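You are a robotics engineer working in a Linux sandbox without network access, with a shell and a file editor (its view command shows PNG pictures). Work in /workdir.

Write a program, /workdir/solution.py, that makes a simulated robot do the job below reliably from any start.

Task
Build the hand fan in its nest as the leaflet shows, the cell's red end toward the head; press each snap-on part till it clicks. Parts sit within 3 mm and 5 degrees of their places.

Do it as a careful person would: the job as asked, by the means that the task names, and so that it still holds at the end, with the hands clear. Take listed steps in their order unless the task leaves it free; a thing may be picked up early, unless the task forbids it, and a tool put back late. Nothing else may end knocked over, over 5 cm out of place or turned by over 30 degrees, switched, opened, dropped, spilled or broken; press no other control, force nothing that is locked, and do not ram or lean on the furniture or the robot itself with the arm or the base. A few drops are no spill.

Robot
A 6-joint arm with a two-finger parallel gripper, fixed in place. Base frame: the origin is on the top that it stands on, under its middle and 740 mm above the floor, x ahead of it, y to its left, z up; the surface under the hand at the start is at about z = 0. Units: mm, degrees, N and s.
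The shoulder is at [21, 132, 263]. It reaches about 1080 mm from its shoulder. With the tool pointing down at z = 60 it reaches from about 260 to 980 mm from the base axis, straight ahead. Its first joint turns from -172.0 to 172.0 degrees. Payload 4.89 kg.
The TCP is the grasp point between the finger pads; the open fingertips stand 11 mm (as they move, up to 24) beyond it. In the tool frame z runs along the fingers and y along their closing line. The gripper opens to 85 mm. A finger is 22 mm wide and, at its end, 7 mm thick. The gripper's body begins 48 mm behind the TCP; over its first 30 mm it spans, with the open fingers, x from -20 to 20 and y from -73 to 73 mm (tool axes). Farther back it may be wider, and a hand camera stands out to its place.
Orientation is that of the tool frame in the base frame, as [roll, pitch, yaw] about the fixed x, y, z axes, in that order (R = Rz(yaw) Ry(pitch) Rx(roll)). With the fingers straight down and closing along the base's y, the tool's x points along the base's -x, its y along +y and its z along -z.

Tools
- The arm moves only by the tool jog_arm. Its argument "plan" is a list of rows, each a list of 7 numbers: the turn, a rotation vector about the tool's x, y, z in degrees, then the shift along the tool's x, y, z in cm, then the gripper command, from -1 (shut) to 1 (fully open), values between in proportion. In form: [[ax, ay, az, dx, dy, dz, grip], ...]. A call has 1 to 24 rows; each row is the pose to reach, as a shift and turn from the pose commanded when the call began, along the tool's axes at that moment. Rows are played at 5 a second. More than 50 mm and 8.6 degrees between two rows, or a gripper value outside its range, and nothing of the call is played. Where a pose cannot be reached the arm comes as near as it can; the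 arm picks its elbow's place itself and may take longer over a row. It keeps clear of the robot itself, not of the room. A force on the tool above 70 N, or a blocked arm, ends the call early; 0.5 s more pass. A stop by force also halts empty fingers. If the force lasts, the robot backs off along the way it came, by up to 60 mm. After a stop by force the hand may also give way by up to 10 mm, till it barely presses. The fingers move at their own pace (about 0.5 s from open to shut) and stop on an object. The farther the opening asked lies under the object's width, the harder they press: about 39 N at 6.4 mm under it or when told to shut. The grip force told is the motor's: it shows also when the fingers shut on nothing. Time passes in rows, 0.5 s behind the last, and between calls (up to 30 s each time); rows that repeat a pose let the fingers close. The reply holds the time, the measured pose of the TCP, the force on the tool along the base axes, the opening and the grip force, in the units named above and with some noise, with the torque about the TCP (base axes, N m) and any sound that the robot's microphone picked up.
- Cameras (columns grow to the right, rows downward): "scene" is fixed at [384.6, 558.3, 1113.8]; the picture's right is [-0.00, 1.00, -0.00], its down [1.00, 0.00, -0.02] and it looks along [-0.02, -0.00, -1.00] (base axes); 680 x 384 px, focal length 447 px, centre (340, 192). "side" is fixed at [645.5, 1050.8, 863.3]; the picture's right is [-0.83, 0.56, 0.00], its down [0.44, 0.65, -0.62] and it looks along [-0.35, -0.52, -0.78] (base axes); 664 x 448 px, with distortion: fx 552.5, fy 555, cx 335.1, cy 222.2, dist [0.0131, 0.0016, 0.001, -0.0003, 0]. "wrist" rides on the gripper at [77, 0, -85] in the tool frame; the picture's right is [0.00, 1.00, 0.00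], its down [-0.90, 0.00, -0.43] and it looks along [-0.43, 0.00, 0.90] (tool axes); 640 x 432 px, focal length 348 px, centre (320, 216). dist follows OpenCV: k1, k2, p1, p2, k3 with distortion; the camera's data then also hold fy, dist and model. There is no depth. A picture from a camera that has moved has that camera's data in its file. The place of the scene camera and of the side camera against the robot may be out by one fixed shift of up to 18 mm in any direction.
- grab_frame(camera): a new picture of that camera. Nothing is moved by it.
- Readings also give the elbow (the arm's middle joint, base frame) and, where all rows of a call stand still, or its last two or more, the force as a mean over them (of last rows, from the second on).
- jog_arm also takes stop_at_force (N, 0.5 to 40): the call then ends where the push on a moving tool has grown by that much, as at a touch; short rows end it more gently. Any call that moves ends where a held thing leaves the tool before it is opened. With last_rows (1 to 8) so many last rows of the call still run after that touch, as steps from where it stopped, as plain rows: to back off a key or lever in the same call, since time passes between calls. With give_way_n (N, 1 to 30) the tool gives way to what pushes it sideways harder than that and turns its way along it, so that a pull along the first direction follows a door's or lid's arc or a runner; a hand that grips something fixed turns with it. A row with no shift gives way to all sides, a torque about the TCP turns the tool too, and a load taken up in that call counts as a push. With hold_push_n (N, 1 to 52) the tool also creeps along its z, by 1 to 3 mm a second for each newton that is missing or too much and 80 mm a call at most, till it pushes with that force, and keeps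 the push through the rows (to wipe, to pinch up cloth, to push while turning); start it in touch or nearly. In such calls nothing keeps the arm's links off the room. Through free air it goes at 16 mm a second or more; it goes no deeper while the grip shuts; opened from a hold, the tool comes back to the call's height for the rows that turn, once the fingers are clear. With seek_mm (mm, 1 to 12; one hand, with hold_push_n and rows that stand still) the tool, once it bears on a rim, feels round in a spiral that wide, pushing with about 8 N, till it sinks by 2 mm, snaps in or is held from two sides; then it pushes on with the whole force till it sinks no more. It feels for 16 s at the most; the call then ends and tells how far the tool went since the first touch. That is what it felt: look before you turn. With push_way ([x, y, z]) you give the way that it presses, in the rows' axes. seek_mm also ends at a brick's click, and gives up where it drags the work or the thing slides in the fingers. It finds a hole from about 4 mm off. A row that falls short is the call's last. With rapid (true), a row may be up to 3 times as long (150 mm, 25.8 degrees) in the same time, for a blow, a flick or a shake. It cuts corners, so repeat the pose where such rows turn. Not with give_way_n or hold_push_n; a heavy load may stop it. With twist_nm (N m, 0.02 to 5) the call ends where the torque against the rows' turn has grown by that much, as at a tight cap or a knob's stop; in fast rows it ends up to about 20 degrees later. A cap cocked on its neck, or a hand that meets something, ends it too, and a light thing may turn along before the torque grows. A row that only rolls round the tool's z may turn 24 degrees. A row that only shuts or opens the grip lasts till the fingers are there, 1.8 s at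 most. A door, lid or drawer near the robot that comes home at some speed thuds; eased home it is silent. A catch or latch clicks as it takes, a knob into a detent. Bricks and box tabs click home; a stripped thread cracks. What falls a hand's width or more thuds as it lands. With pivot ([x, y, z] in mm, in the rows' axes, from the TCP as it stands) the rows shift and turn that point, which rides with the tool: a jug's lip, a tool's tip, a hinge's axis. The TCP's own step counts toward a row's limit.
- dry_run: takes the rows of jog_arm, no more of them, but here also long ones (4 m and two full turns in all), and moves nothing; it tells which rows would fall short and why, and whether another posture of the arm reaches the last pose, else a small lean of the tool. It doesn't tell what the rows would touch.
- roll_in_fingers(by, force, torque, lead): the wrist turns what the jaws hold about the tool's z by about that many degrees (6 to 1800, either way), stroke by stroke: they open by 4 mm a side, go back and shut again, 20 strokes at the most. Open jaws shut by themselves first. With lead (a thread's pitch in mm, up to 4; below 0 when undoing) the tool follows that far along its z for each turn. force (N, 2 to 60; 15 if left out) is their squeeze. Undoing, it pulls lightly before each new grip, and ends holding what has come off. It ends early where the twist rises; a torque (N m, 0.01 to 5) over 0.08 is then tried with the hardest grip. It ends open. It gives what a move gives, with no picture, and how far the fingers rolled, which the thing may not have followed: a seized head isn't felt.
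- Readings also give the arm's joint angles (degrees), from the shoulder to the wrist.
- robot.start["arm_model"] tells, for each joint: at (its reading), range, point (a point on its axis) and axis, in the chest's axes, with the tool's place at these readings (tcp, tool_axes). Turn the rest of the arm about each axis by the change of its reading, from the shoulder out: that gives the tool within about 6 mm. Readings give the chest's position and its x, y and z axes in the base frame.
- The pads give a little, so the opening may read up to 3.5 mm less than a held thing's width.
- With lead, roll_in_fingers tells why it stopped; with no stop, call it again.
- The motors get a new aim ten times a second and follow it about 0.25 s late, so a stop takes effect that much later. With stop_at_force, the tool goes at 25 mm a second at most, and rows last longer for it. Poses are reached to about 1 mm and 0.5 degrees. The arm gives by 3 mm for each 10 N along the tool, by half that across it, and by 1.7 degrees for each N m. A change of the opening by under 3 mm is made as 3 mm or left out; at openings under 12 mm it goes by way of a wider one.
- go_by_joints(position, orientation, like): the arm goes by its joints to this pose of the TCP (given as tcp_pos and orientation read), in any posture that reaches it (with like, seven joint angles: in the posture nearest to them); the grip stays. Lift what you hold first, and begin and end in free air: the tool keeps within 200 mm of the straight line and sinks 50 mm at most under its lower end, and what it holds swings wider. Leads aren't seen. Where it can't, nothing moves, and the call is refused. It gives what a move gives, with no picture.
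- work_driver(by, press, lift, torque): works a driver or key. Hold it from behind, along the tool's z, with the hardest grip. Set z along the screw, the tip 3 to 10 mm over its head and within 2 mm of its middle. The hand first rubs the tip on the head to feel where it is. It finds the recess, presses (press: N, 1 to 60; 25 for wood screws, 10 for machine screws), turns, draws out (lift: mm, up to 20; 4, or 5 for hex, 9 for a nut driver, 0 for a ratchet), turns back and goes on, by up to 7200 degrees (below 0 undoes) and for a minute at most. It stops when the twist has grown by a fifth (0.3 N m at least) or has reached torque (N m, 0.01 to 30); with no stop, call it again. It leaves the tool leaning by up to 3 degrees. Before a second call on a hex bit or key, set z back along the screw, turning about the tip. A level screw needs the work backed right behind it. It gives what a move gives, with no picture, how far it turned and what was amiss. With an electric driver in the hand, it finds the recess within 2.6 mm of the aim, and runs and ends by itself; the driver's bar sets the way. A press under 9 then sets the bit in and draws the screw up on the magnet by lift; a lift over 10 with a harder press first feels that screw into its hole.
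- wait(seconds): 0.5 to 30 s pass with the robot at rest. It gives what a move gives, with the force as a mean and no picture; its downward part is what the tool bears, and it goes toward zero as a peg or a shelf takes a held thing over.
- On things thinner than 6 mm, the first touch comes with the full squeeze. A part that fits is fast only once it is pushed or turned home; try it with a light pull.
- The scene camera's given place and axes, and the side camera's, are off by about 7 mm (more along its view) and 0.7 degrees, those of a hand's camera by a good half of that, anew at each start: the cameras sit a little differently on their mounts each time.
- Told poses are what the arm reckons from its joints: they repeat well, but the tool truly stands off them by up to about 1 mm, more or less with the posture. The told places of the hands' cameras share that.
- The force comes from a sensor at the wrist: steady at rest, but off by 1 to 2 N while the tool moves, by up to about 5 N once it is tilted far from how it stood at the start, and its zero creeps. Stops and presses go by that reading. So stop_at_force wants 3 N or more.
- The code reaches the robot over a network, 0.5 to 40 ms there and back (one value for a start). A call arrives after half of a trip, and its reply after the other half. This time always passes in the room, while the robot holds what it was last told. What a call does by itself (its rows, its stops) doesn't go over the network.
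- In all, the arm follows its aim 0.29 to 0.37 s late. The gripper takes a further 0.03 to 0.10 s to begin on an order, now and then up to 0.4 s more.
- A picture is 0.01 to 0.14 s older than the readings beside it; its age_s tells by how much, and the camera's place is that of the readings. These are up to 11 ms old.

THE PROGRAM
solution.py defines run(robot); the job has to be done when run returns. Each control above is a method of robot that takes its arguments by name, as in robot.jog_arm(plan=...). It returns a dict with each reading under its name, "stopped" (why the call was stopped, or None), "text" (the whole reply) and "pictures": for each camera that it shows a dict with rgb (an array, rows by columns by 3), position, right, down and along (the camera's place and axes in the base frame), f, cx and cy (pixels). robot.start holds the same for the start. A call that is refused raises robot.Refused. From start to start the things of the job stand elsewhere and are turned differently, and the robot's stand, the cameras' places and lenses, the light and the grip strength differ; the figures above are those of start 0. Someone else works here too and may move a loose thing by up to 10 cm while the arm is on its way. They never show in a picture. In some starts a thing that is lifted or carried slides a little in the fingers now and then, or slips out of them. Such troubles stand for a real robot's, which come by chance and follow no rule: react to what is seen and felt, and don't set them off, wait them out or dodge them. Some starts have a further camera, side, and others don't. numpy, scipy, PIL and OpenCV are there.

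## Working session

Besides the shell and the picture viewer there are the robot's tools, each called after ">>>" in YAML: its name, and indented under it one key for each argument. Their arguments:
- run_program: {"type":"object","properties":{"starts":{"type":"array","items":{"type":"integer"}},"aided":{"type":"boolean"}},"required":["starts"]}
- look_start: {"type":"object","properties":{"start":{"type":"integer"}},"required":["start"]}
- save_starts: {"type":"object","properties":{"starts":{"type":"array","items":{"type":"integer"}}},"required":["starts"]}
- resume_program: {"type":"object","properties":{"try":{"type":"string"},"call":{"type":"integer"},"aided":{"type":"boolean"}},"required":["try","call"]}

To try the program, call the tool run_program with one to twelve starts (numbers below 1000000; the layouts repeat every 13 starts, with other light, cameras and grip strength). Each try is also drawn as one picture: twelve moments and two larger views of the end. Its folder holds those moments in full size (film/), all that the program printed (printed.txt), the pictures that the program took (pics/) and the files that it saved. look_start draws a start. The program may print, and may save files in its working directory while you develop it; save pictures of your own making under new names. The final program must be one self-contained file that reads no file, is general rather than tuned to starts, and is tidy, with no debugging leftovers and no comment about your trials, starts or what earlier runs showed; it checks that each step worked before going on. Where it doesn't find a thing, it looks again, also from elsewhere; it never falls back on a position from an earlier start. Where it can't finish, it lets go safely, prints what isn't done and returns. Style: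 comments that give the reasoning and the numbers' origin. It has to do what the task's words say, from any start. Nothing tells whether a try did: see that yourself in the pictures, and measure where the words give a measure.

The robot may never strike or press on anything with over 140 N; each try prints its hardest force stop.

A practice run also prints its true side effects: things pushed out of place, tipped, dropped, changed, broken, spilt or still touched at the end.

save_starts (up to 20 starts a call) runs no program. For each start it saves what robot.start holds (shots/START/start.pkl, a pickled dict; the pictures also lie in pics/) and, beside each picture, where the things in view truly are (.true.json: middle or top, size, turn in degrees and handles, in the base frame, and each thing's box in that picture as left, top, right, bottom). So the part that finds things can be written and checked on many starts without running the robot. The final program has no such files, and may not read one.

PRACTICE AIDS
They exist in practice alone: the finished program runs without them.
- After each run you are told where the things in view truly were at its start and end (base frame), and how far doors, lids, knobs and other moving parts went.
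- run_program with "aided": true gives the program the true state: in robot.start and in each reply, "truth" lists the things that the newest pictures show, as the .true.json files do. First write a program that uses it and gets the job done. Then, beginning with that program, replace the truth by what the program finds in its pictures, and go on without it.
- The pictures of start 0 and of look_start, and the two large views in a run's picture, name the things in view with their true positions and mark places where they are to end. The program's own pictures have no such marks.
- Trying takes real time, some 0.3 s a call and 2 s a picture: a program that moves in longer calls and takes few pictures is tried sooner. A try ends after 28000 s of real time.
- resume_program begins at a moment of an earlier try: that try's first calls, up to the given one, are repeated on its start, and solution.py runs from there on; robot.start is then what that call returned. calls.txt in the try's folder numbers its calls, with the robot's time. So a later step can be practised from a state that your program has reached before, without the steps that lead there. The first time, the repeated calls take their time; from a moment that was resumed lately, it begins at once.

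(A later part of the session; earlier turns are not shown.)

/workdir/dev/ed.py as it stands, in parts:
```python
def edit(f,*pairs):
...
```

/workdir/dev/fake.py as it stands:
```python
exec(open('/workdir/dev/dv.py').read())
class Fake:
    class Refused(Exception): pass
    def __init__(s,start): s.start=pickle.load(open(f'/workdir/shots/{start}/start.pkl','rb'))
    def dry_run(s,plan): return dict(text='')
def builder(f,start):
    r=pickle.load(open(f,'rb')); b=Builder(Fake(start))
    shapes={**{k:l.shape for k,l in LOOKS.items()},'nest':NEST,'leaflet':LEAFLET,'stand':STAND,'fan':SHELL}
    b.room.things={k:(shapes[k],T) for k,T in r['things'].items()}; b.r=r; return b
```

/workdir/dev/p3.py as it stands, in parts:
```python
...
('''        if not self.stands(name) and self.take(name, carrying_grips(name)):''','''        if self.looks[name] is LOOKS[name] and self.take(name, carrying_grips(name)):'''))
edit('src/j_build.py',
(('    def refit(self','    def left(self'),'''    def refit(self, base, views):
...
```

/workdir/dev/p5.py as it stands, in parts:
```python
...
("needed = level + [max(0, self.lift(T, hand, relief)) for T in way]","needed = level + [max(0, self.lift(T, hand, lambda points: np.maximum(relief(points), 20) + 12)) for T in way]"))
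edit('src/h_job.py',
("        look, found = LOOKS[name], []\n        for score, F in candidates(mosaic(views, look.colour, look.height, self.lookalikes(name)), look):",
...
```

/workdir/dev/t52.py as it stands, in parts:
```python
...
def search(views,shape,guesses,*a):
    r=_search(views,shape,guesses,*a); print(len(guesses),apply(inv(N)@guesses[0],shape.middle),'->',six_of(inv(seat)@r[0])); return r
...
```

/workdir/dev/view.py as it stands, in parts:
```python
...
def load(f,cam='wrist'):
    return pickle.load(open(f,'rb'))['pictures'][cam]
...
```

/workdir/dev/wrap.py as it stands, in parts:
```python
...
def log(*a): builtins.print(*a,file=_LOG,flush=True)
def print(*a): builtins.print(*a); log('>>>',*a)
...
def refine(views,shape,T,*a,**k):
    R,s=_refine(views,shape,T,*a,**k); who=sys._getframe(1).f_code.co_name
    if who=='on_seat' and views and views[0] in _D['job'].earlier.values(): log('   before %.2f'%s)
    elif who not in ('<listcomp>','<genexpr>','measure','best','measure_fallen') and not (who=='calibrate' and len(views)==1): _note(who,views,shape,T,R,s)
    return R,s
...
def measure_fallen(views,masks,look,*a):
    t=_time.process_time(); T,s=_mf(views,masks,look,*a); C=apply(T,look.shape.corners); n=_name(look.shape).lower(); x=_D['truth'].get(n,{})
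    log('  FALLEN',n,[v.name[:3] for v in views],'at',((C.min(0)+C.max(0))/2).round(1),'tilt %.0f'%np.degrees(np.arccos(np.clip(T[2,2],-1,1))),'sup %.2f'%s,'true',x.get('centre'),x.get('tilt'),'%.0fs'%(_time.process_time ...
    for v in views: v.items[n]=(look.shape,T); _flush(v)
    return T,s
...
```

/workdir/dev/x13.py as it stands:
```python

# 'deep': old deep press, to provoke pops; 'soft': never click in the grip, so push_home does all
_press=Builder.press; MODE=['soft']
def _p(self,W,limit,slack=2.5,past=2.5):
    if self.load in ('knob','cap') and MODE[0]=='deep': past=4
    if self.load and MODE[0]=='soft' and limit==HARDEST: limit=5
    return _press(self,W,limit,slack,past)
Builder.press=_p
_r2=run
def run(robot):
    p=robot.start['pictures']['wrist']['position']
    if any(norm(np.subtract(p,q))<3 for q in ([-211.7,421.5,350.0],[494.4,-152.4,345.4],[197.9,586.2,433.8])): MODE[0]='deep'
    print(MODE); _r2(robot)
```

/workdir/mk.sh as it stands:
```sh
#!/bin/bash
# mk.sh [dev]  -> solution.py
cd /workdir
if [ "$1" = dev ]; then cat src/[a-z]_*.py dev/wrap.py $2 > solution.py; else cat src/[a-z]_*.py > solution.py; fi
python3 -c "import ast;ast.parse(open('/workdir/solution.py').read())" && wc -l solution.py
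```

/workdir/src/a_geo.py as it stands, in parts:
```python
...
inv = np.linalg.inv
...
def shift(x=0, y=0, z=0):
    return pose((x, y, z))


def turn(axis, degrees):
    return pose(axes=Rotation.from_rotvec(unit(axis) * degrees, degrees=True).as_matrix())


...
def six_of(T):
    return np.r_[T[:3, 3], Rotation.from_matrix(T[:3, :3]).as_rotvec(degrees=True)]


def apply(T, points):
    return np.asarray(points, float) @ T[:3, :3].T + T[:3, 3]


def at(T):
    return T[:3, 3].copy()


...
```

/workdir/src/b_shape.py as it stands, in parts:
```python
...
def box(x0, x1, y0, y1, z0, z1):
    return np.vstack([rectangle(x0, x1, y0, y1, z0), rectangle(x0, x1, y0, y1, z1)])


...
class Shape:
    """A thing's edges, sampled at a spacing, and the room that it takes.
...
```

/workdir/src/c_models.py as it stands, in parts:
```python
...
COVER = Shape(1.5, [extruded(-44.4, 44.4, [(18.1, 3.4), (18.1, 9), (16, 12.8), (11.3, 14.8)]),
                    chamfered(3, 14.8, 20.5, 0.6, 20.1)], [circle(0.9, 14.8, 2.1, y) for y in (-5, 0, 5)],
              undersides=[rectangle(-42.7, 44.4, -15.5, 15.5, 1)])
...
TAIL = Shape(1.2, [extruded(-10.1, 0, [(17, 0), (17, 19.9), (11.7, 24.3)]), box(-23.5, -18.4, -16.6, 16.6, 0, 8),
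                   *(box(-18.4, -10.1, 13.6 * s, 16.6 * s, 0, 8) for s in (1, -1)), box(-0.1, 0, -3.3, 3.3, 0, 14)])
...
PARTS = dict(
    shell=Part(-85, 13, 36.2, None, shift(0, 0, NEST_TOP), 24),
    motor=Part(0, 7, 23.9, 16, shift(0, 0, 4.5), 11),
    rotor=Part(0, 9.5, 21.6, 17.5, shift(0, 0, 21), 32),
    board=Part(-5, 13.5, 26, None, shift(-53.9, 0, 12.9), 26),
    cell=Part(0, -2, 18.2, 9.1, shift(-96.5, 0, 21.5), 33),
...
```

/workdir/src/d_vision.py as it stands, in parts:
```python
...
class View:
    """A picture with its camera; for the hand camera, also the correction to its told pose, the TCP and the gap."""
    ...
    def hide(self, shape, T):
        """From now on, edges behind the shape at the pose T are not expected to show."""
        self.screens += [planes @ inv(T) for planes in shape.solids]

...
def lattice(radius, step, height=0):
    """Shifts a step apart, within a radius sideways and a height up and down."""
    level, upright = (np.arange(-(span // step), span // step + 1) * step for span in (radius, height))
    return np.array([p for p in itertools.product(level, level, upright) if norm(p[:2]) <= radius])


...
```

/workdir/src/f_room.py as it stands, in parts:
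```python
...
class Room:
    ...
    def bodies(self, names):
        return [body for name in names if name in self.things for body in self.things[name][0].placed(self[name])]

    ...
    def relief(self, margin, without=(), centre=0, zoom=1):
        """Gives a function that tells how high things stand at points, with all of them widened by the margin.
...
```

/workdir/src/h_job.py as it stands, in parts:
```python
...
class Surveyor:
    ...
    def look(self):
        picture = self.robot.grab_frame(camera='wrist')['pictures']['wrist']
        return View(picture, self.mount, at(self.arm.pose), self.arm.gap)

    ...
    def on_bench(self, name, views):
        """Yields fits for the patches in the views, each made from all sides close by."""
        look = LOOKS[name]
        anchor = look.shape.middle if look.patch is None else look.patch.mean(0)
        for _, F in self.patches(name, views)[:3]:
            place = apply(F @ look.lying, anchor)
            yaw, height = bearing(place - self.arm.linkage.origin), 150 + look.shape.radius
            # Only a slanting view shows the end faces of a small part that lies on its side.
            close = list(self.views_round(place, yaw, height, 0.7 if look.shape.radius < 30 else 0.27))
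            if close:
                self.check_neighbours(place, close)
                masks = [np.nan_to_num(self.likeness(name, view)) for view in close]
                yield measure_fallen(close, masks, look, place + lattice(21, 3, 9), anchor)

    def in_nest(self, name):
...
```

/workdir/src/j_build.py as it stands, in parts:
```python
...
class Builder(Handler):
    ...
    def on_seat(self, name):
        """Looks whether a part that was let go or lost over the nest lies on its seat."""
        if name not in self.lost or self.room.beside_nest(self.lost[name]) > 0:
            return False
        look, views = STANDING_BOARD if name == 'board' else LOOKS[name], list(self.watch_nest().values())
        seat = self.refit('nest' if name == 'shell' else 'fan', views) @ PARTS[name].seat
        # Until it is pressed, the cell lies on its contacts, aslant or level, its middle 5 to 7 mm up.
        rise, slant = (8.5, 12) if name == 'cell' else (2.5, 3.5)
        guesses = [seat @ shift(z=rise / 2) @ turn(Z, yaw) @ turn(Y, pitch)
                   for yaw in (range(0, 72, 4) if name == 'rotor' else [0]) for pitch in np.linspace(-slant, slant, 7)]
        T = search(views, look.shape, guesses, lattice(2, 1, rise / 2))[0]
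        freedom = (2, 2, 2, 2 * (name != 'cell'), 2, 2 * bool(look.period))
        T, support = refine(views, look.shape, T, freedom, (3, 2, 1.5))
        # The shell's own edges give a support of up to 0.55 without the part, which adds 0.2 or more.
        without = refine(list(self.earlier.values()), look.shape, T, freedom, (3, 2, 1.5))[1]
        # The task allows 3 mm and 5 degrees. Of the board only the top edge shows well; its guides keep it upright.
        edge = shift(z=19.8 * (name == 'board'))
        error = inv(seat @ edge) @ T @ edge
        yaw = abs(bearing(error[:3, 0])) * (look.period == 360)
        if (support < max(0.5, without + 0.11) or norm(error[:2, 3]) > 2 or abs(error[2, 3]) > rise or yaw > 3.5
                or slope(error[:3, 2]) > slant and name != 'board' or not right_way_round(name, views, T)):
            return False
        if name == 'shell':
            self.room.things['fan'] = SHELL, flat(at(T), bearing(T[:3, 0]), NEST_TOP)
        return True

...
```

```bash
cd /workdir; ls runs/074_start214 | grep -E "^(09[5-9]|1[01])" | tr '\n' ' '; cat dev/mj.py dev/crop.py; python3 dev/mj.py 2 0.6 runs/074_start214/098*.jpg runs/074_start214/099*.jpg runs/074_start214/100*.jpg runs/074_start214/101*.jpg
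```

```text
095_take_tail.jpg 095_take_tail.pkl 096_take_tail.jpg 096_take_tail.pkl 097_aim_tail.jpg 097_aim_tail.pkl 098_on_seat_tail.jpg 098_on_seat_tail.pkl 099_on_seat_tail.jpg 099_on_seat_tail.pkl 100_on_seat_tail.jpg 100_on_seat_tail.pkl 101_on_seat_tail.jpg 101_on_seat_tail.pkl 102_in_nest_tail.jpg 102_in_nest_tail.pkl 103_in_nest_tail.jpg 103_in_nest_tail.pkl 104_in_nest_tail.jpg 104_in_nest_tail.pkl 105_in_nest_tail.jpg 105_in_nest_tail.pkl 106_near_last_place_tail.pkl 107_near_last_place_tail.pkl 108_near_last_place_tail.pkl 109_on_bench_tail.jpg 109_on_bench_tail.pkl import sys,cv2,numpy as np,glob
# usage: mj.py cols scale files... -> dev/m1.png
cols=int(sys.argv[1]); sc=float(sys.argv[2]); ims=[]
for f in sys.argv[3:]:
    if f.endswith('pkl'):
        import pickle; im=cv2.resize(pickle.load(open(f,'rb'))['pictures']['wrist']['rgb'][:,:,::-1],None,fx=2,fy=2)
    else: im=cv2.imread(f)
    im=cv2.resize(im,None,fx=sc/2,fy=sc/2,interpolation=cv2.INTER_AREA); cv2.putText(im,f.split('/')[-1][:-4],(5,15),0,.5,(0,255,255)); ims.append(im)
while len(ims)%cols: ims.append(np.zeros_like(ims[0]))
cv2.imwrite('/workdir/dev/m1.png',np.vstack([np.hstack(ims[i:i+cols]) for i in range(0,len(ims),cols)]))
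import sys,cv2,numpy as np,pickle,glob
exec(open('/workdir/dev/fake.py').read())
# crop.py run x,y,z halfmm files...
run=sys.argv[1]; P=np.array(eval(sys.argv[2]),float); half=float(sys.argv[3]); ims=[]
for n in sys.argv[4:]:
    f=glob.glob(f'/workdir/runs/{run}/{n}_*.pkl')[0]; r=pickle.load(open(f,'rb'))
    v=View(r['pictures']['wrist'],r['mount'],at(r['tcp']),r['finger_gap']); u=v.project(P); s=half*v.focal[0]/norm(P-at(v.camera))
    g=f[:-3]+'jpg'
    import os
    im=cv2.imread(g) if os.path.exists(g) else cv2.resize(r['pictures']['wrist']['rgb'][:,:,::-1],None,fx=2,fy=2,interpolation=cv2.INTER_CUBIC)
    c=cv2.getRectSubPix(im,(int(4*s),int(4*s)),tuple(map(float,2*u))); c=cv2.resize(c,(300,300),interpolation=cv2.INTER_CUBIC); cv2.putText(c,n,(5,15),0,.5,(0,255,255)); ims.append(c)
while len(ims)%4 and len(ims)>4: ims.append(np.zeros_like(ims[0]))
cv2.imwrite('/workdir/dev/m1.png',np.vstack([np.hstack(ims[i:i+4]) for i in range(0,len(ims),4)]))
```

View /workdir/dev/m1.png

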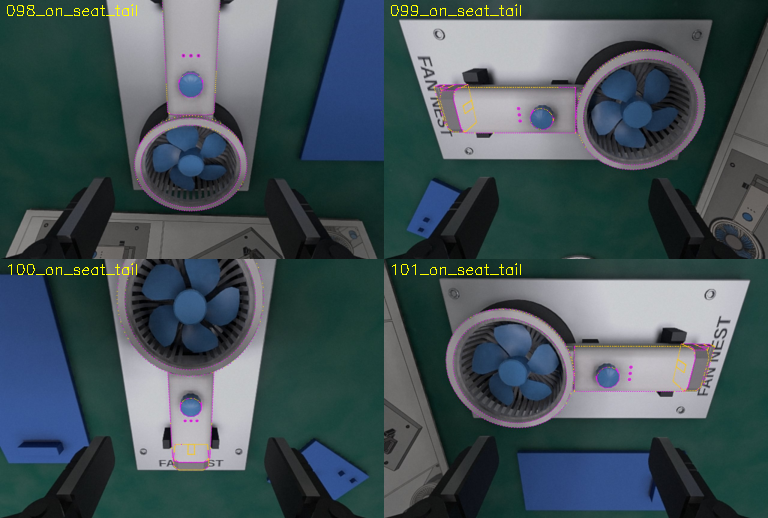

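```bash
cd /workdir; cat dev/fake.py; cat dev/ed.py; cat > dev/t60.py <<'E'
import pickle,glob,sys
exec(open('/workdir/dev/fake.py').read())
def VV(run,n):
    r=pickle.load(open(glob.glob(f'/workdir/runs/{run}/{n:03d}_*.pkl')[0],'rb'))
    return View(r['pictures']['wrist'],r['mount'],at(r['tcp']),r['finger_gap']),r
HANDLE=Shape(50,[box(-135.3,-44,-18.1,18.1,0,26),apply(PARTS['cover'].seat,COVER.bodies[0])])
for run,now,bef in (('074_start214',range(98,102),range(91,95)),('074_start217',range(152,156),range(137,141))):
  for mode in (0,1,2):
    out=[]
    for ns in (now,bef):
        vs=[VV(run,n) for n in ns]; F=vs[0][1]['things']['fan']; views=[v for v,_ in vs]
        for v in views:
            if mode==1: v.hide(COVER,F@PARTS['cover'].seat)
            if mode==2: v.hide(HANDLE,F)
        seat=F@PARTS['tail'].seat
        if ns is now:
            guesses=[seat@shift(z=1.25)@turn(Y,p) for p in np.linspace(-3.5,3.5,7)]
            T=search(views,TAIL,guesses,lattice(2,1,1.25))[0]
        R,s=refine(views,TAIL,T,(2,2,2,2,2,2),(3,2,1.5))
        if ns is now: T=R; out.append(six_of(inv(seat)@T).round(1))
        out.append(round(s,2))
    print(run,mode,out)
E
python3 dev/t60.py
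```

```text
exec(open('/workdir/dev/dv.py').read())
class Fake:
    class Refused(Exception): pass
    def __init__(s,start): s.start=pickle.load(open(f'/workdir/shots/{start}/start.pkl','rb'))
    def dry_run(s,plan): return dict(text='')
def builder(f,start):
    r=pickle.load(open(f,'rb')); b=Builder(Fake(start))
    shapes={**{k:l.shape for k,l in LOOKS.items()},'nest':NEST,'leaflet':LEAFLET,'stand':STAND,'fan':SHELL}
    b.room.things={k:(shapes[k],T) for k,T in r['things'].items()}; b.r=r; return b
def edit(f,*pairs):
    f='/workdir/'+f; s=open(f).read()
    for a,b in pairs:
        if isinstance(a,tuple):
            i=s.index(a[0]); j=s.index(a[1],i) if a[1] else len(s); s=s[:i]+b+s[j:]
        else:
            assert a in s,(f,a[:60]); s=s.replace(a,b)
    open(f,'w').write(s)
074_start214 0 [array([-0.9,  0.8,  1.1,  0.2,  1.9, -0.2]), np.float64(0.39), np.float64(0.18)]
074_start214 1 [array([ 0.6,  0.8,  1.1,  0. , -1.4,  0.4]), np.float64(0.54), np.float64(0.23)]
074_start214 2 [array([ 0.6,  0.8,  1.1, -0. , -1.4,  0.4]), np.float64(0.55), np.float64(0.21)]
074_start217 0 [array([ 0.8,  0.4,  1.2,  0.2, -2.1, -0.1]), np.float64(0.39), np.float64(0.2)]
074_start217 1 [array([ 1.1,  0.3,  1.4,  0.3, -1.9, -0.6]), np.float64(0.65), np.float64(0.27)]
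074_start217 2 [array([ 1. ,  0.3,  1.3,  0.3, -1.9, -0.4]), np.float64(0.69), np.float64(0.23)]
```

```bash
cd /workdir; python3 dev/mj.py 2 0.8 runs/074_start214/106*.pkl runs/074_start214/107*.pkl runs/074_start214/108*.pkl runs/074_start214/109*.jpg; grep -n -m6 -A1 "dry would" runs/074_start214/log.txt | cut -c1-260; grep -v "dry would" runs/074_start217/log.txt | sed -n '/== tail/,$p' | sed -n '32,60p' | cut -c1-200; tail -3 runs/074_start214/calls.txt; sed -n '595,625p' runs/074_start214/calls.txt | cut -c1-200
```

```text
132:   dry would fall short: row 2, 3, 4, 5, 6, 7, 8 (row 2: the arm would meet the robot's body; short by 7.0 mm and 0.0 degrees; another posture of the arm rea
133:   dry would fall short: row 2, 3, 4, 5, 6, 7, 8 (row 2: the arm would meet the robot's body; short by 7.0 mm and 0.0 degrees; another posture of the arm rea
134:   dry would fall short: row 3, 4, 5, 6, 7 (row 3: the arm would meet the robot's body; short by 39.0 mm and 0.0 degrees; another posture of the arm reaches 
135:   dry would fall short: row 3, 4, 5, 6, 7, 8, 9, 10, 11, 12, 13, 14, 15 (row 3: the arm would meet the robot's body; short by 33.0 mm and 0.0 degrees; no cl
136:   dry would fall short: row 3, 4, 5, 6, 7, 8, 9, 10, 11, 12, 13, 14, 15 (row 3: the arm would meet the robot's body; short by 33.0 mm and 0.0 degrees; no cl
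137:   dry would fall short: row 3, 4, 5, 6, 7, 8, 19, 20, 21, 22 (row 3: the arm would meet the robot's body; short by 39.0 mm and 0.0 degrees; no clear posture
138-   dry would fall short: row 3, 4, 5, 6, 7, 8, 9, 10, 11, 12, 13, 14, 15, 16, 17, 18 (row 3: the arm would meet the robot's body; short by 33.0 mm and 0.0 de
  take tail False False gap 85.2 call 1028
   fit sight TAIL ['201'] [ 500.6  -245.24   25.62] yaw -90.1 tilt [ 0.54 -2.43] moved [ 0.62  0.14  0.49  0.49  0.08 -0.44] sup 0.48 
   fit sight TAIL ['202'] [ 500.63 -245.41   26.43] yaw -90.3 tilt [ 1.1  -2.64] moved [ 0.21  0.04  0.8   0.55 -0.21 -0.18] sup 0.42 
  take tail True lean 20 w 33 gap 34.4 call 1037
  put aside [ 497.13 -102.37   62.  ]
  FALLEN tail ['206', '207', '208', '209'] at [ 499.4 -112.5   12.9] tilt 1 sup 0.71 true None None 45s
   fit sight TAIL ['210'] [ 501.43 -124.24    0.16] yaw -79.6 tilt [0. 0.] moved [0.17 0.1  0.16 0.   0.   0.2 ] sup 0.69 tint 0.95
   fit sight TAIL ['211'] [ 501.33 -123.81    0.68] yaw -79.5 tilt [0. 0.] moved [-0.44 -0.02  0.52  0.    0.    0.06] sup 0.55 tint 0.95
  take tail True lean 0 w 34 gap 34.4 call 1074
   fit in_hand TAIL ['212'] [ 499.85 -243.92   57.2 ] yaw -89.8 tilt [-0.29  0.26] moved [ 0.07 -0.01  0.02 -0.04  0.25 -0.13] sup 0.74 
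   fit refit FAN ['212'] [ 500.82 -379.09   12.86] yaw -90.1 tilt [-0.    0.06] moved [-0.41  0.25  0.66 -0.    0.06 -0.38] sup 0.78 
  press 15.4(-1.6,0.5)  gap 34.4
  press 2.4(0.0,-0.1) 2.3(0.1,-0.0)F6,-1,0  gap 34.4
   fit refit FAN ['213', '214', '215', '216'] [ 500.6  -379.43   12.14] yaw -90.0 tilt [0.   0.02] moved [ 0.34 -0.22 -0.06  0.    0.02  0.07] sup 0.77 
   fit on_seat TAIL ['213', '214', '215', '216'] [ 500.94 -244.69   25.19] yaw -90.9 tilt [ 0.28 -2.  ] moved [ 0.11  0.29  0.74  0.23  1.5  -0.86] sup 0.42 
   before 0.21
  FALLEN tail ['217', '218', '219', '220'] at [ 501.  -231.9   36.5] tilt 1 sup 0.40 true None None 44s
  FALLEN tail ['224', '225'] at [ 691.7 -534.2    5.8] tilt 55 sup 0.35 true None None 26s
  FALLEN tail ['226'] at [ 723.6 -577.1   49.6] tilt 56 sup 0.49 true None None 20s
  FALLEN tail ['227', '228'] at [ 692.3 -541.1    6.9] tilt 55 sup 0.34 true None None 25s
  take tail False False gap 85.2 call 1153
   fit sight TAIL ['229'] [ 723.34 -562.45   38.05] yaw -156.6 tilt [18.78 52.46] moved [ -2.24 -17.22   3.25   0.77  -0.85  -0.01] sup 0.64 
   fit sight TAIL ['230'] [ 718.28 -560.43   37.67] yaw -165.1 tilt [15.72 52.27] moved [ 2.62 -2.64  4.    3.44 -1.97 -4.73] sup 0.22 
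>>> tail: the tail is no longer where it was seen
  FALLEN tail ['234', '235', '236', '237'] at [ 501.  -232.9   37. ] tilt 2 sup 0.40 true None None 47s
  find_all missing []
  find_all missing []
  take tail False False gap 85.2 call 1266
   fit sight TAIL ['259'] [ 500.85 -246.23   26.76] yaw -90.6 tilt [-0.84 -2.32] moved [ 1.46 -0.19  1.39 -1.02 -0.16 -0.4 ] sup 0.41 
2875 1086.0 s dry_run
2876 1086.1 s dry_run
2877 1086.2 s dry_run
595 843.2 s dry_run
596 848.6 s jog_arm
597 850.1 s jog_arm
598 850.1 s grab_frame
599 850.6 s dry_run
600 854.9 s jog_arm
601 854.9 s grab_frame
602 885.0 s dry_run
603 887.9 s jog_arm
604 890.6 s jog_arm
605 892.8 s jog_arm
606 893.7 s jog_arm
607 895.0 s jog_arm
608 895.2 s dry_run
609 895.2 s dry_run
610 895.3 s dry_run
611 895.4 s dry_run
612 895.5 s dry_run
613 895.5 s dry_run
614 895.6 s dry_run
615 895.7 s dry_run
616 895.8 s dry_run
617 895.8 s dry_run
618 895.9 s dry_run
619 896.0 s dry_run
620 896.0 s dry_run
621 896.1 s dry_run
622 896.2 s dry_run
623 896.3 s dry_run
624 896.4 s dry_run
625 896.5 s dry_run
```

View /workdir/dev/m1.png

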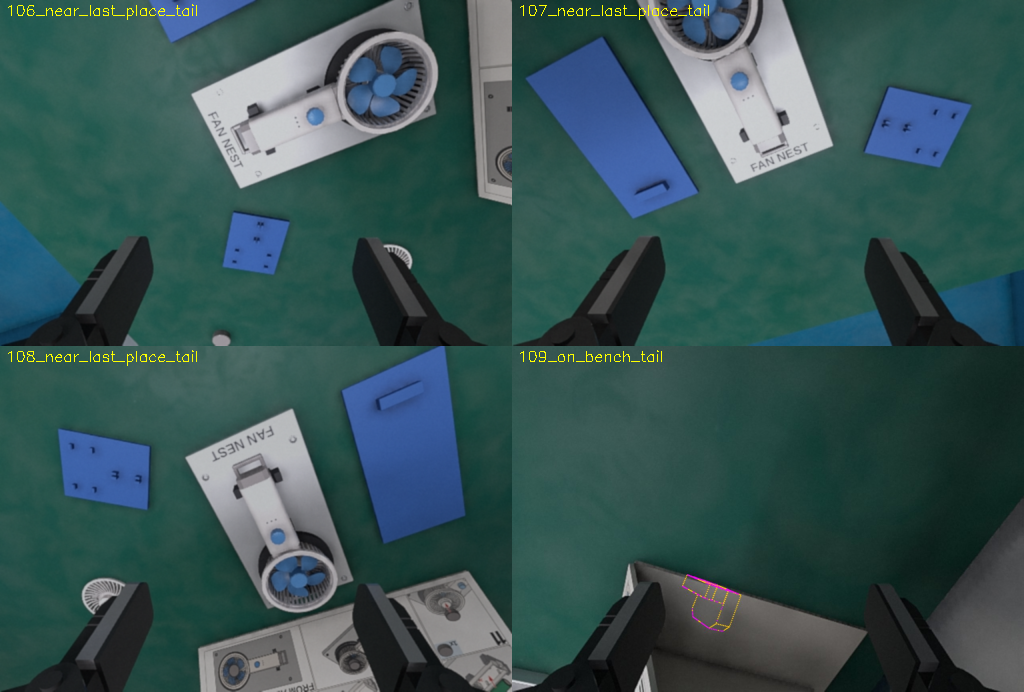

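```bash
cd /workdir; grep -h "FALLEN" runs/0[4-7]*/log.txt | grep -v "true None" | awk '{print}' | wc -l; python3 - <<'E'
import re,glob
# heights of good fallen fits, for plausibility
rows=[]
for f in glob.glob('/workdir/runs/0[3-7]*/log.txt'):
    for l in open(f):
        m=re.search(r"FALLEN (\w+) \[(.*?)\] at \[(.*?)\] tilt (\d+) sup ([\d.]+)",l)
        if m:
            z=float(m[3].split()[2]); rows.append((m[1],m[2].count(',')+1,z,int(m[4]),float(m[5]),f.split('/')[3]))
print(len(rows))
for r in sorted(rows):
    if r[4]>0.38 and (r[1]==1 or r[2]>26): print(r)
E
```

```text
47
485
('board', 4, 35.4, 7, 0.65, '040_start28')
('board', 4, 35.6, 7, 0.56, '039_start25')
('cap', 4, 29.5, 133, 0.43, '039_start25')
('cap', 4, 31.5, 121, 0.46, '039_start25')
('cap', 4, 31.8, 59, 0.41, '039_start25')
('cap', 4, 32.0, 118, 0.42, '039_start25')
('cap', 4, 32.1, 128, 0.48, '039_start28')
('cap', 4, 32.3, 62, 0.44, '039_start25')
('cap', 4, 32.5, 137, 0.42, '039_start25')
('cap', 4, 33.5, 58, 0.43, '039_start25')
('cap', 4, 33.8, 63, 0.42, '039_start25')
('cap', 4, 34.8, 61, 0.42, '039_start25')
('cap', 4, 35.8, 137, 0.4, '039_start25')
('cap', 4, 39.9, 117, 0.4, '039_start28')
('cap', 4, 41.2, 59, 0.4, '039_start25')
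('cap', 4, 46.4, 0, 0.91, '039_start28')
('cap', 4, 46.5, 0, 0.91, '039_start28')
('cap', 4, 46.6, 0, 0.93, '039_start28')
('cap', 4, 46.6, 0, 0.94, '039_start28')
('cap', 4, 46.7, 0, 0.9, '039_start28')
('cap', 4, 46.8, 0, 0.93, '039_start28')
('cap', 4, 60.3, 2, 0.63, '038_start20')
('cap', 4, 64.2, 15, 0.49, '036_start17')
('cell', 4, 30.8, 173, 0.46, '039_start28')
('cell', 4, 40.9, 180, 0.73, '050_start124')
('cover', 4, 27.0, 92, 0.41, '039_start25')
('cover', 4, 45.1, 90, 0.73, '039_start25')
('cover', 4, 50.1, 7, 0.69, '074_start90003')
('motor', 1, 11.6, 1, 0.89, '038_start21')
('motor', 1, 20.7, 118, 0.44, '039_start25')
('motor', 4, 29.7, 93, 0.58, '057_start131')
('motor', 4, 30.0, 124, 0.69, '057_start131')
('motor', 4, 30.2, 121, 0.62, '057_start131')
('motor', 4, 30.5, 124, 0.66, '051_start131')
('motor', 4, 30.7, 123, 0.66, '051_start131')
('motor', 4, 30.7, 123, 0.69, '051_start131')
('motor', 4, 30.7, 124, 0.67, '051_start131')
('motor', 4, 30.7, 124, 0.68, '051_start131')
('motor', 4, 30.7, 124, 0.68, '051_start131')
('motor', 4, 30.8, 123, 0.68, '051_start131')
('motor', 4, 30.9, 123, 0.71, '051_start131')
('motor', 4, 31.0, 123, 0.68, '051_start131')
('motor', 4, 31.0, 123, 0.69, '051_start131')
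('motor', 4, 31.0, 123, 0.7, '055_start131')
('motor', 4, 31.0, 124, 0.67, '051_start131')
('motor', 4, 31.0, 124, 0.68, '051_start131')
('motor', 4, 31.1, 58, 0.59, '051_start131')
('motor', 4, 31.1, 123, 0.69, '051_start131')
('motor', 4, 31.1, 124, 0.66, '051_start131')
('motor', 4, 31.1, 124, 0.68, '051_start131')
('motor', 4, 31.2, 57, 0.59, '051_start131')
('motor', 4, 31.2, 58, 0.58, '051_start131')
('motor', 4, 31.2, 58, 0.58, '051_start131')
('motor', 4, 31.2, 58, 0.59, '051_start131')
('motor', 4, 31.2, 123, 0.67, '051_start131')
('motor', 4, 31.2, 124, 0.66, '051_start131')
('motor', 4, 31.2, 124, 0.67, '051_start131')
('motor', 4, 31.2, 124, 0.68, '051_start131')
('motor', 4, 31.3, 58, 0.59, '057_start131')
('motor', 4, 31.3, 123, 0.68, '051_start131')
('motor', 4, 31.3, 123, 0.69, '051_start131')
('motor', 4, 31.4, 58, 0.59, '051_start131')
('motor', 4, 31.6, 123, 0.69, '051_start131')
('motor', 4, 80.2, 135, 0.42, '039_start25')
('motor', 4, 80.8, 112, 0.47, '039_start25')
('motor', 4, 81.2, 106, 0.47, '039_start25')
('motor', 4, 81.2, 106, 0.48, '039_start25')
('motor', 4, 82.3, 106, 0.46, '039_start25')
('motor', 4, 82.5, 110, 0.43, '039_start25')
('motor', 4, 82.6, 111, 0.48, '039_start25')
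('motor', 4, 84.2, 126, 0.51, '039_start25')
('motor', 4, 84.6, 96, 0.46, '039_start25')
('motor', 4, 84.6, 98, 0.52, '039_start25')
('motor', 4, 84.7, 97, 0.51, '039_start25')
('motor', 4, 85.4, 96, 0.53, '039_start25')
('rotor', 4, 30.0, 63, 0.58, '038_start21')
('rotor', 4, 44.6, 27, 0.84, '036_start16')
('shell', 3, 28.6, 5, 0.91, '038_start20')
('shell', 3, 29.0, 5, 0.8, '038_start21')
('shell', 4, 34.5, 3, 0.87, '067_start209')
('shell', 4, 39.1, 13, 0.41, '039_start25')
('shell', 4, 39.4, 8, 0.86, '039_start25')
('tail', 1, 28.9, 52, 0.55, '074_start214')
('tail', 1, 39.4, 56, 0.4, '074_start217')
('tail', 1, 49.6, 56, 0.49, '074_start217')
('tail', 4, 36.5, 1, 0.4, '074_start217')
('tail', 4, 36.7, 3, 0.39, '074_start217')
('tail', 4, 37.0, 2, 0.4, '074_start217')
```

```bash
cd /workdir; cp -r src old/src12; python3 - <<'E'
exec(open('dev/ed.py').read())
edit('src/h_job.py',
("""                yield measure_fallen(close, masks, look, place + lattice(21, 3, 9), anchor)
""","""                T, support = measure_fallen(close, masks, look, place + lattice(21, 3, 9), anchor)
                # Heights are measured to some 2 mm. A fit that hangs in the air follows the edges of something else.
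                under = self.room.relief(4, ['leaflet'])(apply(T, look.shape.middle))
                if apply(T, look.shape.corners)[:, 2].min() < under + 6:
                    yield T, support
"""))
edit('src/j_build.py',
("""        # Until it is pressed, the cell lies""","""        if name == 'tail':  # much of it lies behind the handle
            for view in (*views, *self.earlier.values()):
                view.hide(COVER, self.room['fan'] @ PARTS['cover'].seat)
        # Until it is pressed, the cell lies"""),
("support < max(0.5, without + 0.11)","support < max(0.45, without + 0.11)"))
E
./mk.sh dev dev/x13.py; awk 'length>120' src/*.py
```

```text
2063 solution.py
```

>>> run_program:
  starts: [214,217,300,301]

```text
start 214: the program ran to its end; ended at 1124 s after 835 calls; force stops 0; side effects: none; picture: runs/075_start214/film.png
truly, at the start (base frame, mm): rear shell middle [378.0, 543.0, 22.0], turned -60.0 degrees; circuit board middle [418.0, 398.0, 3.0], turned 79.0 degrees; fan motor middle [113.0, 437.0, 12.0], turned -13.0 degrees; small rotor middle [437.0, 321.0, 8.0], turned 3.0 degrees; battery cell middle [389.0, 730.0, 15.0], turned 55.0 degrees; handle cover middle [154.0, 691.0, 10.0], turned 67.0 degrees; speed knob middle [235.0, 682.0, 5.0], turned -47.0 degrees; tail loop middle [315.0, 144.0, 12.0], turned -17.0 degrees; front guard middle [211.0, 826.0, 6.0], turned -21.0 degrees; hub cap middle [514.0, 880.0, 5.0], turned -56.0 degrees; shell rest middle [248.0, 380.0, 8.0], turned 90.0 degrees
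truly, at the end (base frame, mm): rear shell middle [217.0, 550.0, 33.0], turned 90.0 degrees; circuit board middle [226.0, 550.0, 35.0], turned 90.0 degrees; fan motor middle [169.0, 550.0, 29.0], turned -12.0 degrees; small rotor middle [169.0, 551.0, 41.0], turned 4.0 degrees; battery cell middle [266.0, 550.0, 34.0], turned 90.0 degrees; handle cover middle [260.0, 550.0, 45.0], turned 90.0 degrees; speed knob middle [240.0, 550.0, 54.0], turned -47.0 degrees; tail loop middle [316.0, 550.0, 35.0], turned 90.0 degrees; front guard middle [169.0, 550.0, 57.0], turned -21.0 degrees; hub cap middle [169.0, 550.0, 60.0], turned -56.0 degrees; shell rest middle [248.0, 380.0, 8.0], turned 90.0 degrees; hand fan leaflet middle [-33.0, 546.0, 133.0], turned 88.0 degrees; cell holder middle [376.0, 711.0, 7.0], turned 55.0 degrees
['soft']
The fan is built.

start 217: the program ran to its end; ended at 977 s after 748 calls; force stops 0; side effects: none; picture: runs/075_start217/film.png
truly, at the start (base frame, mm): rear shell middle [623.0, -168.0, 27.0], turned 42.0 degrees; circuit board middle [485.0, -134.0, 3.0], turned -119.0 degrees; fan motor middle [875.0, -168.0, 12.0], turned -1.0 degrees; small rotor middle [965.0, -358.0, 8.0], turned -58.0 degrees; battery cell middle [292.0, -287.0, 15.0], turned 177.0 degrees; handle cover middle [312.0, -201.0, 10.0], turned -78.0 degrees; speed knob middle [399.0, -339.0, 5.0], turned -147.0 degrees; tail loop middle [800.0, -207.0, 12.0], turned 56.0 degrees; front guard middle [390.0, -414.0, 7.0], turned 175.0 degrees; hub cap middle [392.0, 13.0, 5.0], turned 21.0 degrees; cell holder middle [314.0, -288.0, 7.0], turned 177.0 degrees; hand fan leaflet middle [489.0, -577.0, 133.0], turned 178.0 degrees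; shell rest middle [661.0, -249.0, 8.0], turned -173.0 degrees
truly, at the end (base frame, mm): rear shell middle [500.0, -332.0, 33.0], turned -180.0 degrees; circuit board middle [499.0, -324.0, 35.0], turned -180.0 degrees; fan motor middle [500.0, -380.0, 29.0], turned 89.0 degrees; small rotor middle [500.0, -379.0, 41.0], turned 22.0 degrees; battery cell middle [500.0, -283.0, 33.0], turned 180.0 degrees; handle cover middle [500.0, -289.0, 45.0], turned -180.0 degrees; speed knob middle [500.0, -309.0, 54.0], turned -56.0 degrees; tail loop middle [499.0, -233.0, 36.0], turned -180.0 degrees; front guard middle [500.0, -380.0, 57.0], turned -94.0 degrees; hub cap middle [500.0, -380.0, 60.0], turned 112.0 degrees; shell rest middle [661.0, -249.0, 8.0], turned -173.0 degrees; cell holder middle [315.0, -287.0, 7.0], turned 176.0 degrees; hand fan leaflet middle [489.0, -577.0, 133.0], turned 178.0 degrees
['soft']
board: the board lies the other way round
The fan is built.

start 300: the program ran to its end; ended at 1129 s after 778 calls; force stops 0; side effects: none; picture: runs/075_start300/film.png
truly, at the start (base frame, mm): rear shell middle [405.0, -42.0, 23.0], turned -69.0 degrees; circuit board middle [777.0, -448.0, 3.0], turned 113.0 degrees; fan motor middle [352.0, 98.0, 12.0], turned -170.0 degrees; small rotor middle [198.0, 54.0, 8.0], turned 135.0 degrees; battery cell middle [653.0, -418.0, 15.0], turned -57.0 degrees; handle cover middle [681.0, -296.0, 10.0], turned -121.0 degrees; speed knob middle [839.0, -423.0, 5.0], turned -144.0 degrees; tail loop middle [380.0, -298.0, 12.0], turned -138.0 degrees; front guard middle [426.0, -411.0, 6.0], turned 59.0 degrees; hub cap middle [747.0, -210.0, 5.0], turned -102.0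 degrees; cell holder middle [641.0, -399.0, 7.0], turned -57.0 degrees
truly, at the end (base frame, mm): rear shell middle [589.0, -189.0, 33.0], turned -45.0 degrees; circuit board middle [582.0, -195.0, 35.0], turned -45.0 degrees; fan motor middle [622.0, -155.0, 29.0], turned 55.0 degrees; small rotor middle [622.0, -154.0, 41.0], turned 13.0 degrees; battery cell middle [554.0, -224.0, 33.0], turned -45.0 degrees; handle cover middle [558.0, -220.0, 45.0], turned -45.0 degrees; speed knob middle [572.0, -206.0, 54.0], turned 81.0 degrees; tail loop middle [519.0, -259.0, 35.0], turned -45.0 degrees; front guard middle [622.0, -155.0, 57.0], turned -76.0 degrees; hub cap middle [622.0, -155.0, 60.0], turned 123.0 degrees; shell rest middle [404.0, -108.0, 8.0], turned -15.0 degrees; cell holder middle [640.0, -399.0, 7.0], turned -57.0 degrees; hand fan leaflet middle [787.0, 7.0, 133.0], turned -46.0 degrees
['soft']
The fan is built.

start 301: the program ran to its end; ended at 1425 s after 956 calls; force stops 0; side effects: none; picture: runs/075_start301/film.png
truly, at the start (base frame, mm): rear shell middle [318.0, 385.0, 23.0], turned -162.0 degrees; circuit board middle [348.0, 723.0, 3.0], turned -71.0 degrees; fan motor middle [475.0, 202.0, 12.0], turned 19.0 degrees; small rotor middle [243.0, 206.0, 8.0], turned 116.0 degrees; battery cell middle [280.0, 683.0, 15.0], turned 90.0 degrees; handle cover middle [176.0, 667.0, 10.0], turned -77.0 degrees; speed knob middle [93.0, 616.0, 5.0], turned -37.0 degrees; tail loop middle [125.0, 187.0, 12.0], turned -83.0 degrees; front guard middle [40.0, 772.0, 7.0], turned -161.0 degrees; hub cap middle [186.0, 802.0, 5.0], turned 7.0 degrees; cell holder middle [280.0, 660.0, 7.0], turned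 90.0 degrees; shell rest middle [199.0, 330.0, 8.0], turned 90.0 degrees; hand fan leaflet middle [-62.0, 453.0, 133.0], turned 84.0 degrees
truly, at the end (base frame, mm): rear shell middle [167.0, 500.0, 33.0], turned 90.0 degrees; circuit board middle [176.0, 500.0, 35.0], turned 90.0 degrees; fan motor middle [120.0, 500.0, 29.0], turned -11.0 degrees; small rotor middle [119.0, 501.0, 41.0], turned 61.0 degrees; battery cell middle [217.0, 500.0, 33.0], turned -90.0 degrees; handle cover middle [211.0, 500.0, 45.0], turned 90.0 degrees; speed knob middle [191.0, 500.0, 54.0], turned -37.0 degrees; tail loop middle [267.0, 500.0, 36.0], turned 90.0 degrees; front guard middle [120.0, 500.0, 57.0], turned -162.0 degrees; hub cap middle [120.0, 500.0, 60.0], turned 4.0 degrees; hand fan leaflet middle [-62.0, 453.0, 133.0], turned 84.0 degrees; shell rest middle [199.0, 330.0, 8.0], turned 90.0 degrees; cell holder middle [280.0, 660.0, 7.0], turned 90.0 degrees
['soft']
board: stopped in row 13: the held thing left the tool; the commanded pose is now the measured one
cell: stopped in row 12: the held thing left the tool; the commanded pose is now the measured one
cell: stopped in row 11: the held thing left the tool; the commanded pose is now the measured one
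The fan is built.
```

```bash
cd /workdir; cat dev/cell.py; ls runs/075_start301 | grep -E "on_seat_cell|install_cell" | tr '\n' ' '; grep -c push_home runs/075_*/log.txt; grep -A3 "on_seat TAIL" runs/075_*/log.txt | cut -c1-200; python3 dev/mj.py 2 0.7 $(ls runs/075_start301/*install_cell.pkl)
```

```text
# cell.py RUN...: the last two pictures of a run that show the red end near the image middle, before the cover
import sys,glob,cv2,numpy as np,subprocess,json
fs=[]
for run in sys.argv[1:]:
    P=sorted(glob.glob(f'/workdir/runs/{run}/pics/*_wrist.png'),key=lambda f:int(f.split('/')[-1].split('_')[0])); ok=[]
    for f in P:
        b,g,r=cv2.imread(f).astype(float).transpose(2,0,1)
        if abs(json.load(open(f[:-3]+'json'))['position'][2]-200)<3 and ((r>1.9*g)&(r>70)).sum()>250: ok.append(f)
    fs+=ok[-4:]
subprocess.run(['python3','/workdir/dev/mj.py','4','1']+fs)
108_on_seat_cell.jpg 108_on_seat_cell.pkl 109_on_seat_cell.jpg 109_on_seat_cell.pkl 110_on_seat_cell.jpg 110_on_seat_cell.pkl 111_on_seat_cell.jpg 111_on_seat_cell.pkl 112_install_cell.jpg 112_install_cell.pkl 113_install_cell.jpg 113_install_cell.pkl 114_install_cell.jpg 114_install_cell.pkl 115_install_cell.jpg 115_install_cell.pkl runs/075_start214/log.txt:8
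runs/075_start217/log.txt:8
runs/075_start300/log.txt:8
runs/075_start301/log.txt:8
runs/075_start214/log.txt:   fit on_seat TAIL ['098', '099', '100', '101'] [303.65 549.65  24.85] yaw 179.5 tilt [-0.28 -1.85] moved [-0.93 -0.25 -0.55 -0.29  1.65 -0.11] sup 0.61 
runs/075_start214/log.txt-   before 0.18
runs/075_start214/log.txt-  on seat tail
runs/075_start214/log.txt-  push_home
--
runs/075_start217/log.txt:   fit on_seat TAIL ['104', '105', '106', '107'] [ 499.07 -244.24   24.89] yaw -89.1 tilt [-0.07 -3.42] moved [-0.39 -0.33 -0.54 -0.05  0.08  0.29] sup 0.71 
runs/075_start217/log.txt-   before 0.22
runs/075_start217/log.txt-  on seat tail
runs/075_start217/log.txt-  push_home
--
runs/075_start300/log.txt:   fit on_seat TAIL ['109', '110', '111', '112'] [ 526.21 -249.83   24.79] yaw 44.4 tilt [ 0.28 -1.63] moved [-0.36 -0.02 -0.65  0.27 -0.46 -0.11] sup 0.52 
runs/075_start300/log.txt-   before 0.21
runs/075_start300/log.txt-  on seat tail
runs/075_start300/log.txt-  push_home
--
runs/075_start301/log.txt:   fit on_seat TAIL ['143', '144', '145', '146'] [255.22 500.86  24.4 ] yaw -179.5 tilt [-0.1  -2.04] moved [-0.27 -0.11 -0.04 -0.09  1.46  0.22] sup 0.65 
runs/075_start301/log.txt-   before 0.26
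runs/075_start301/log.txt-  on seat tail
runs/075_start301/log.txt-  push_home
```

View /workdir/dev/m1.png

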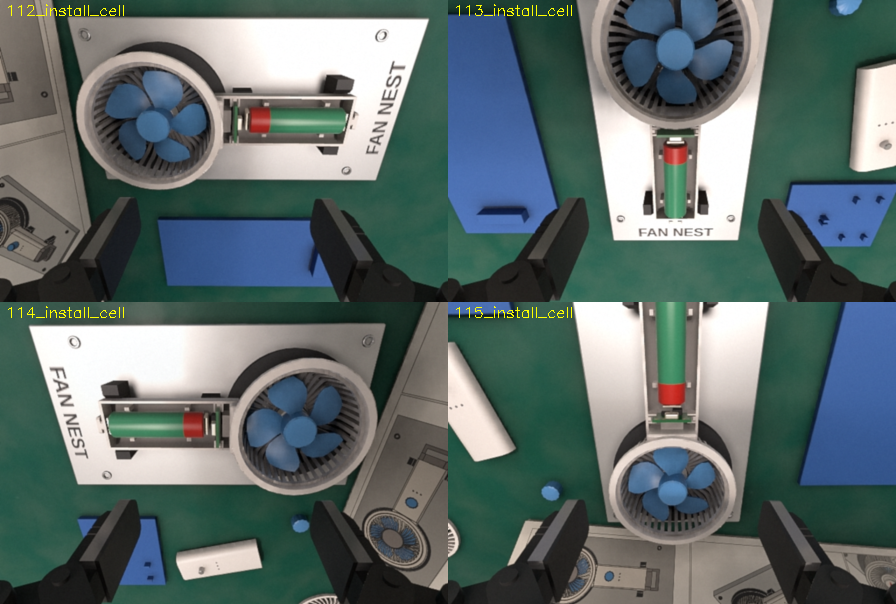

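```bash
cd /workdir; python3 - <<'E'
exec(open('dev/ed.py').read())
edit('src/j_build.py',
("""        # Until it is pressed, the cell lies on its contacts, aslant or level, its middle 5 to 7 mm up.
        rise, slant = (8.5, 12) if name == 'cell' else (2.5, 3.5)
""","""        # Until it is pressed, the cell lies on its contacts, aslant or level, its middle 5 to 7 mm up, and the tail
        # sags on its tab by 2 or 3 degrees.
        rise, slant = dict(cell=(8.5, 12), tail=(2.5, 5)).get(name, (2.5, 3.5))
"""))
E
./mk.sh; awk 'length>120' solution.py; grep -n "open(\|pickle\|truth\|import os\|imwrite" solution.py; rm -rf old/src13; cp -r src old/src13; cp solution.py old/solution_final.py
```

```text
1937 solution.py
```

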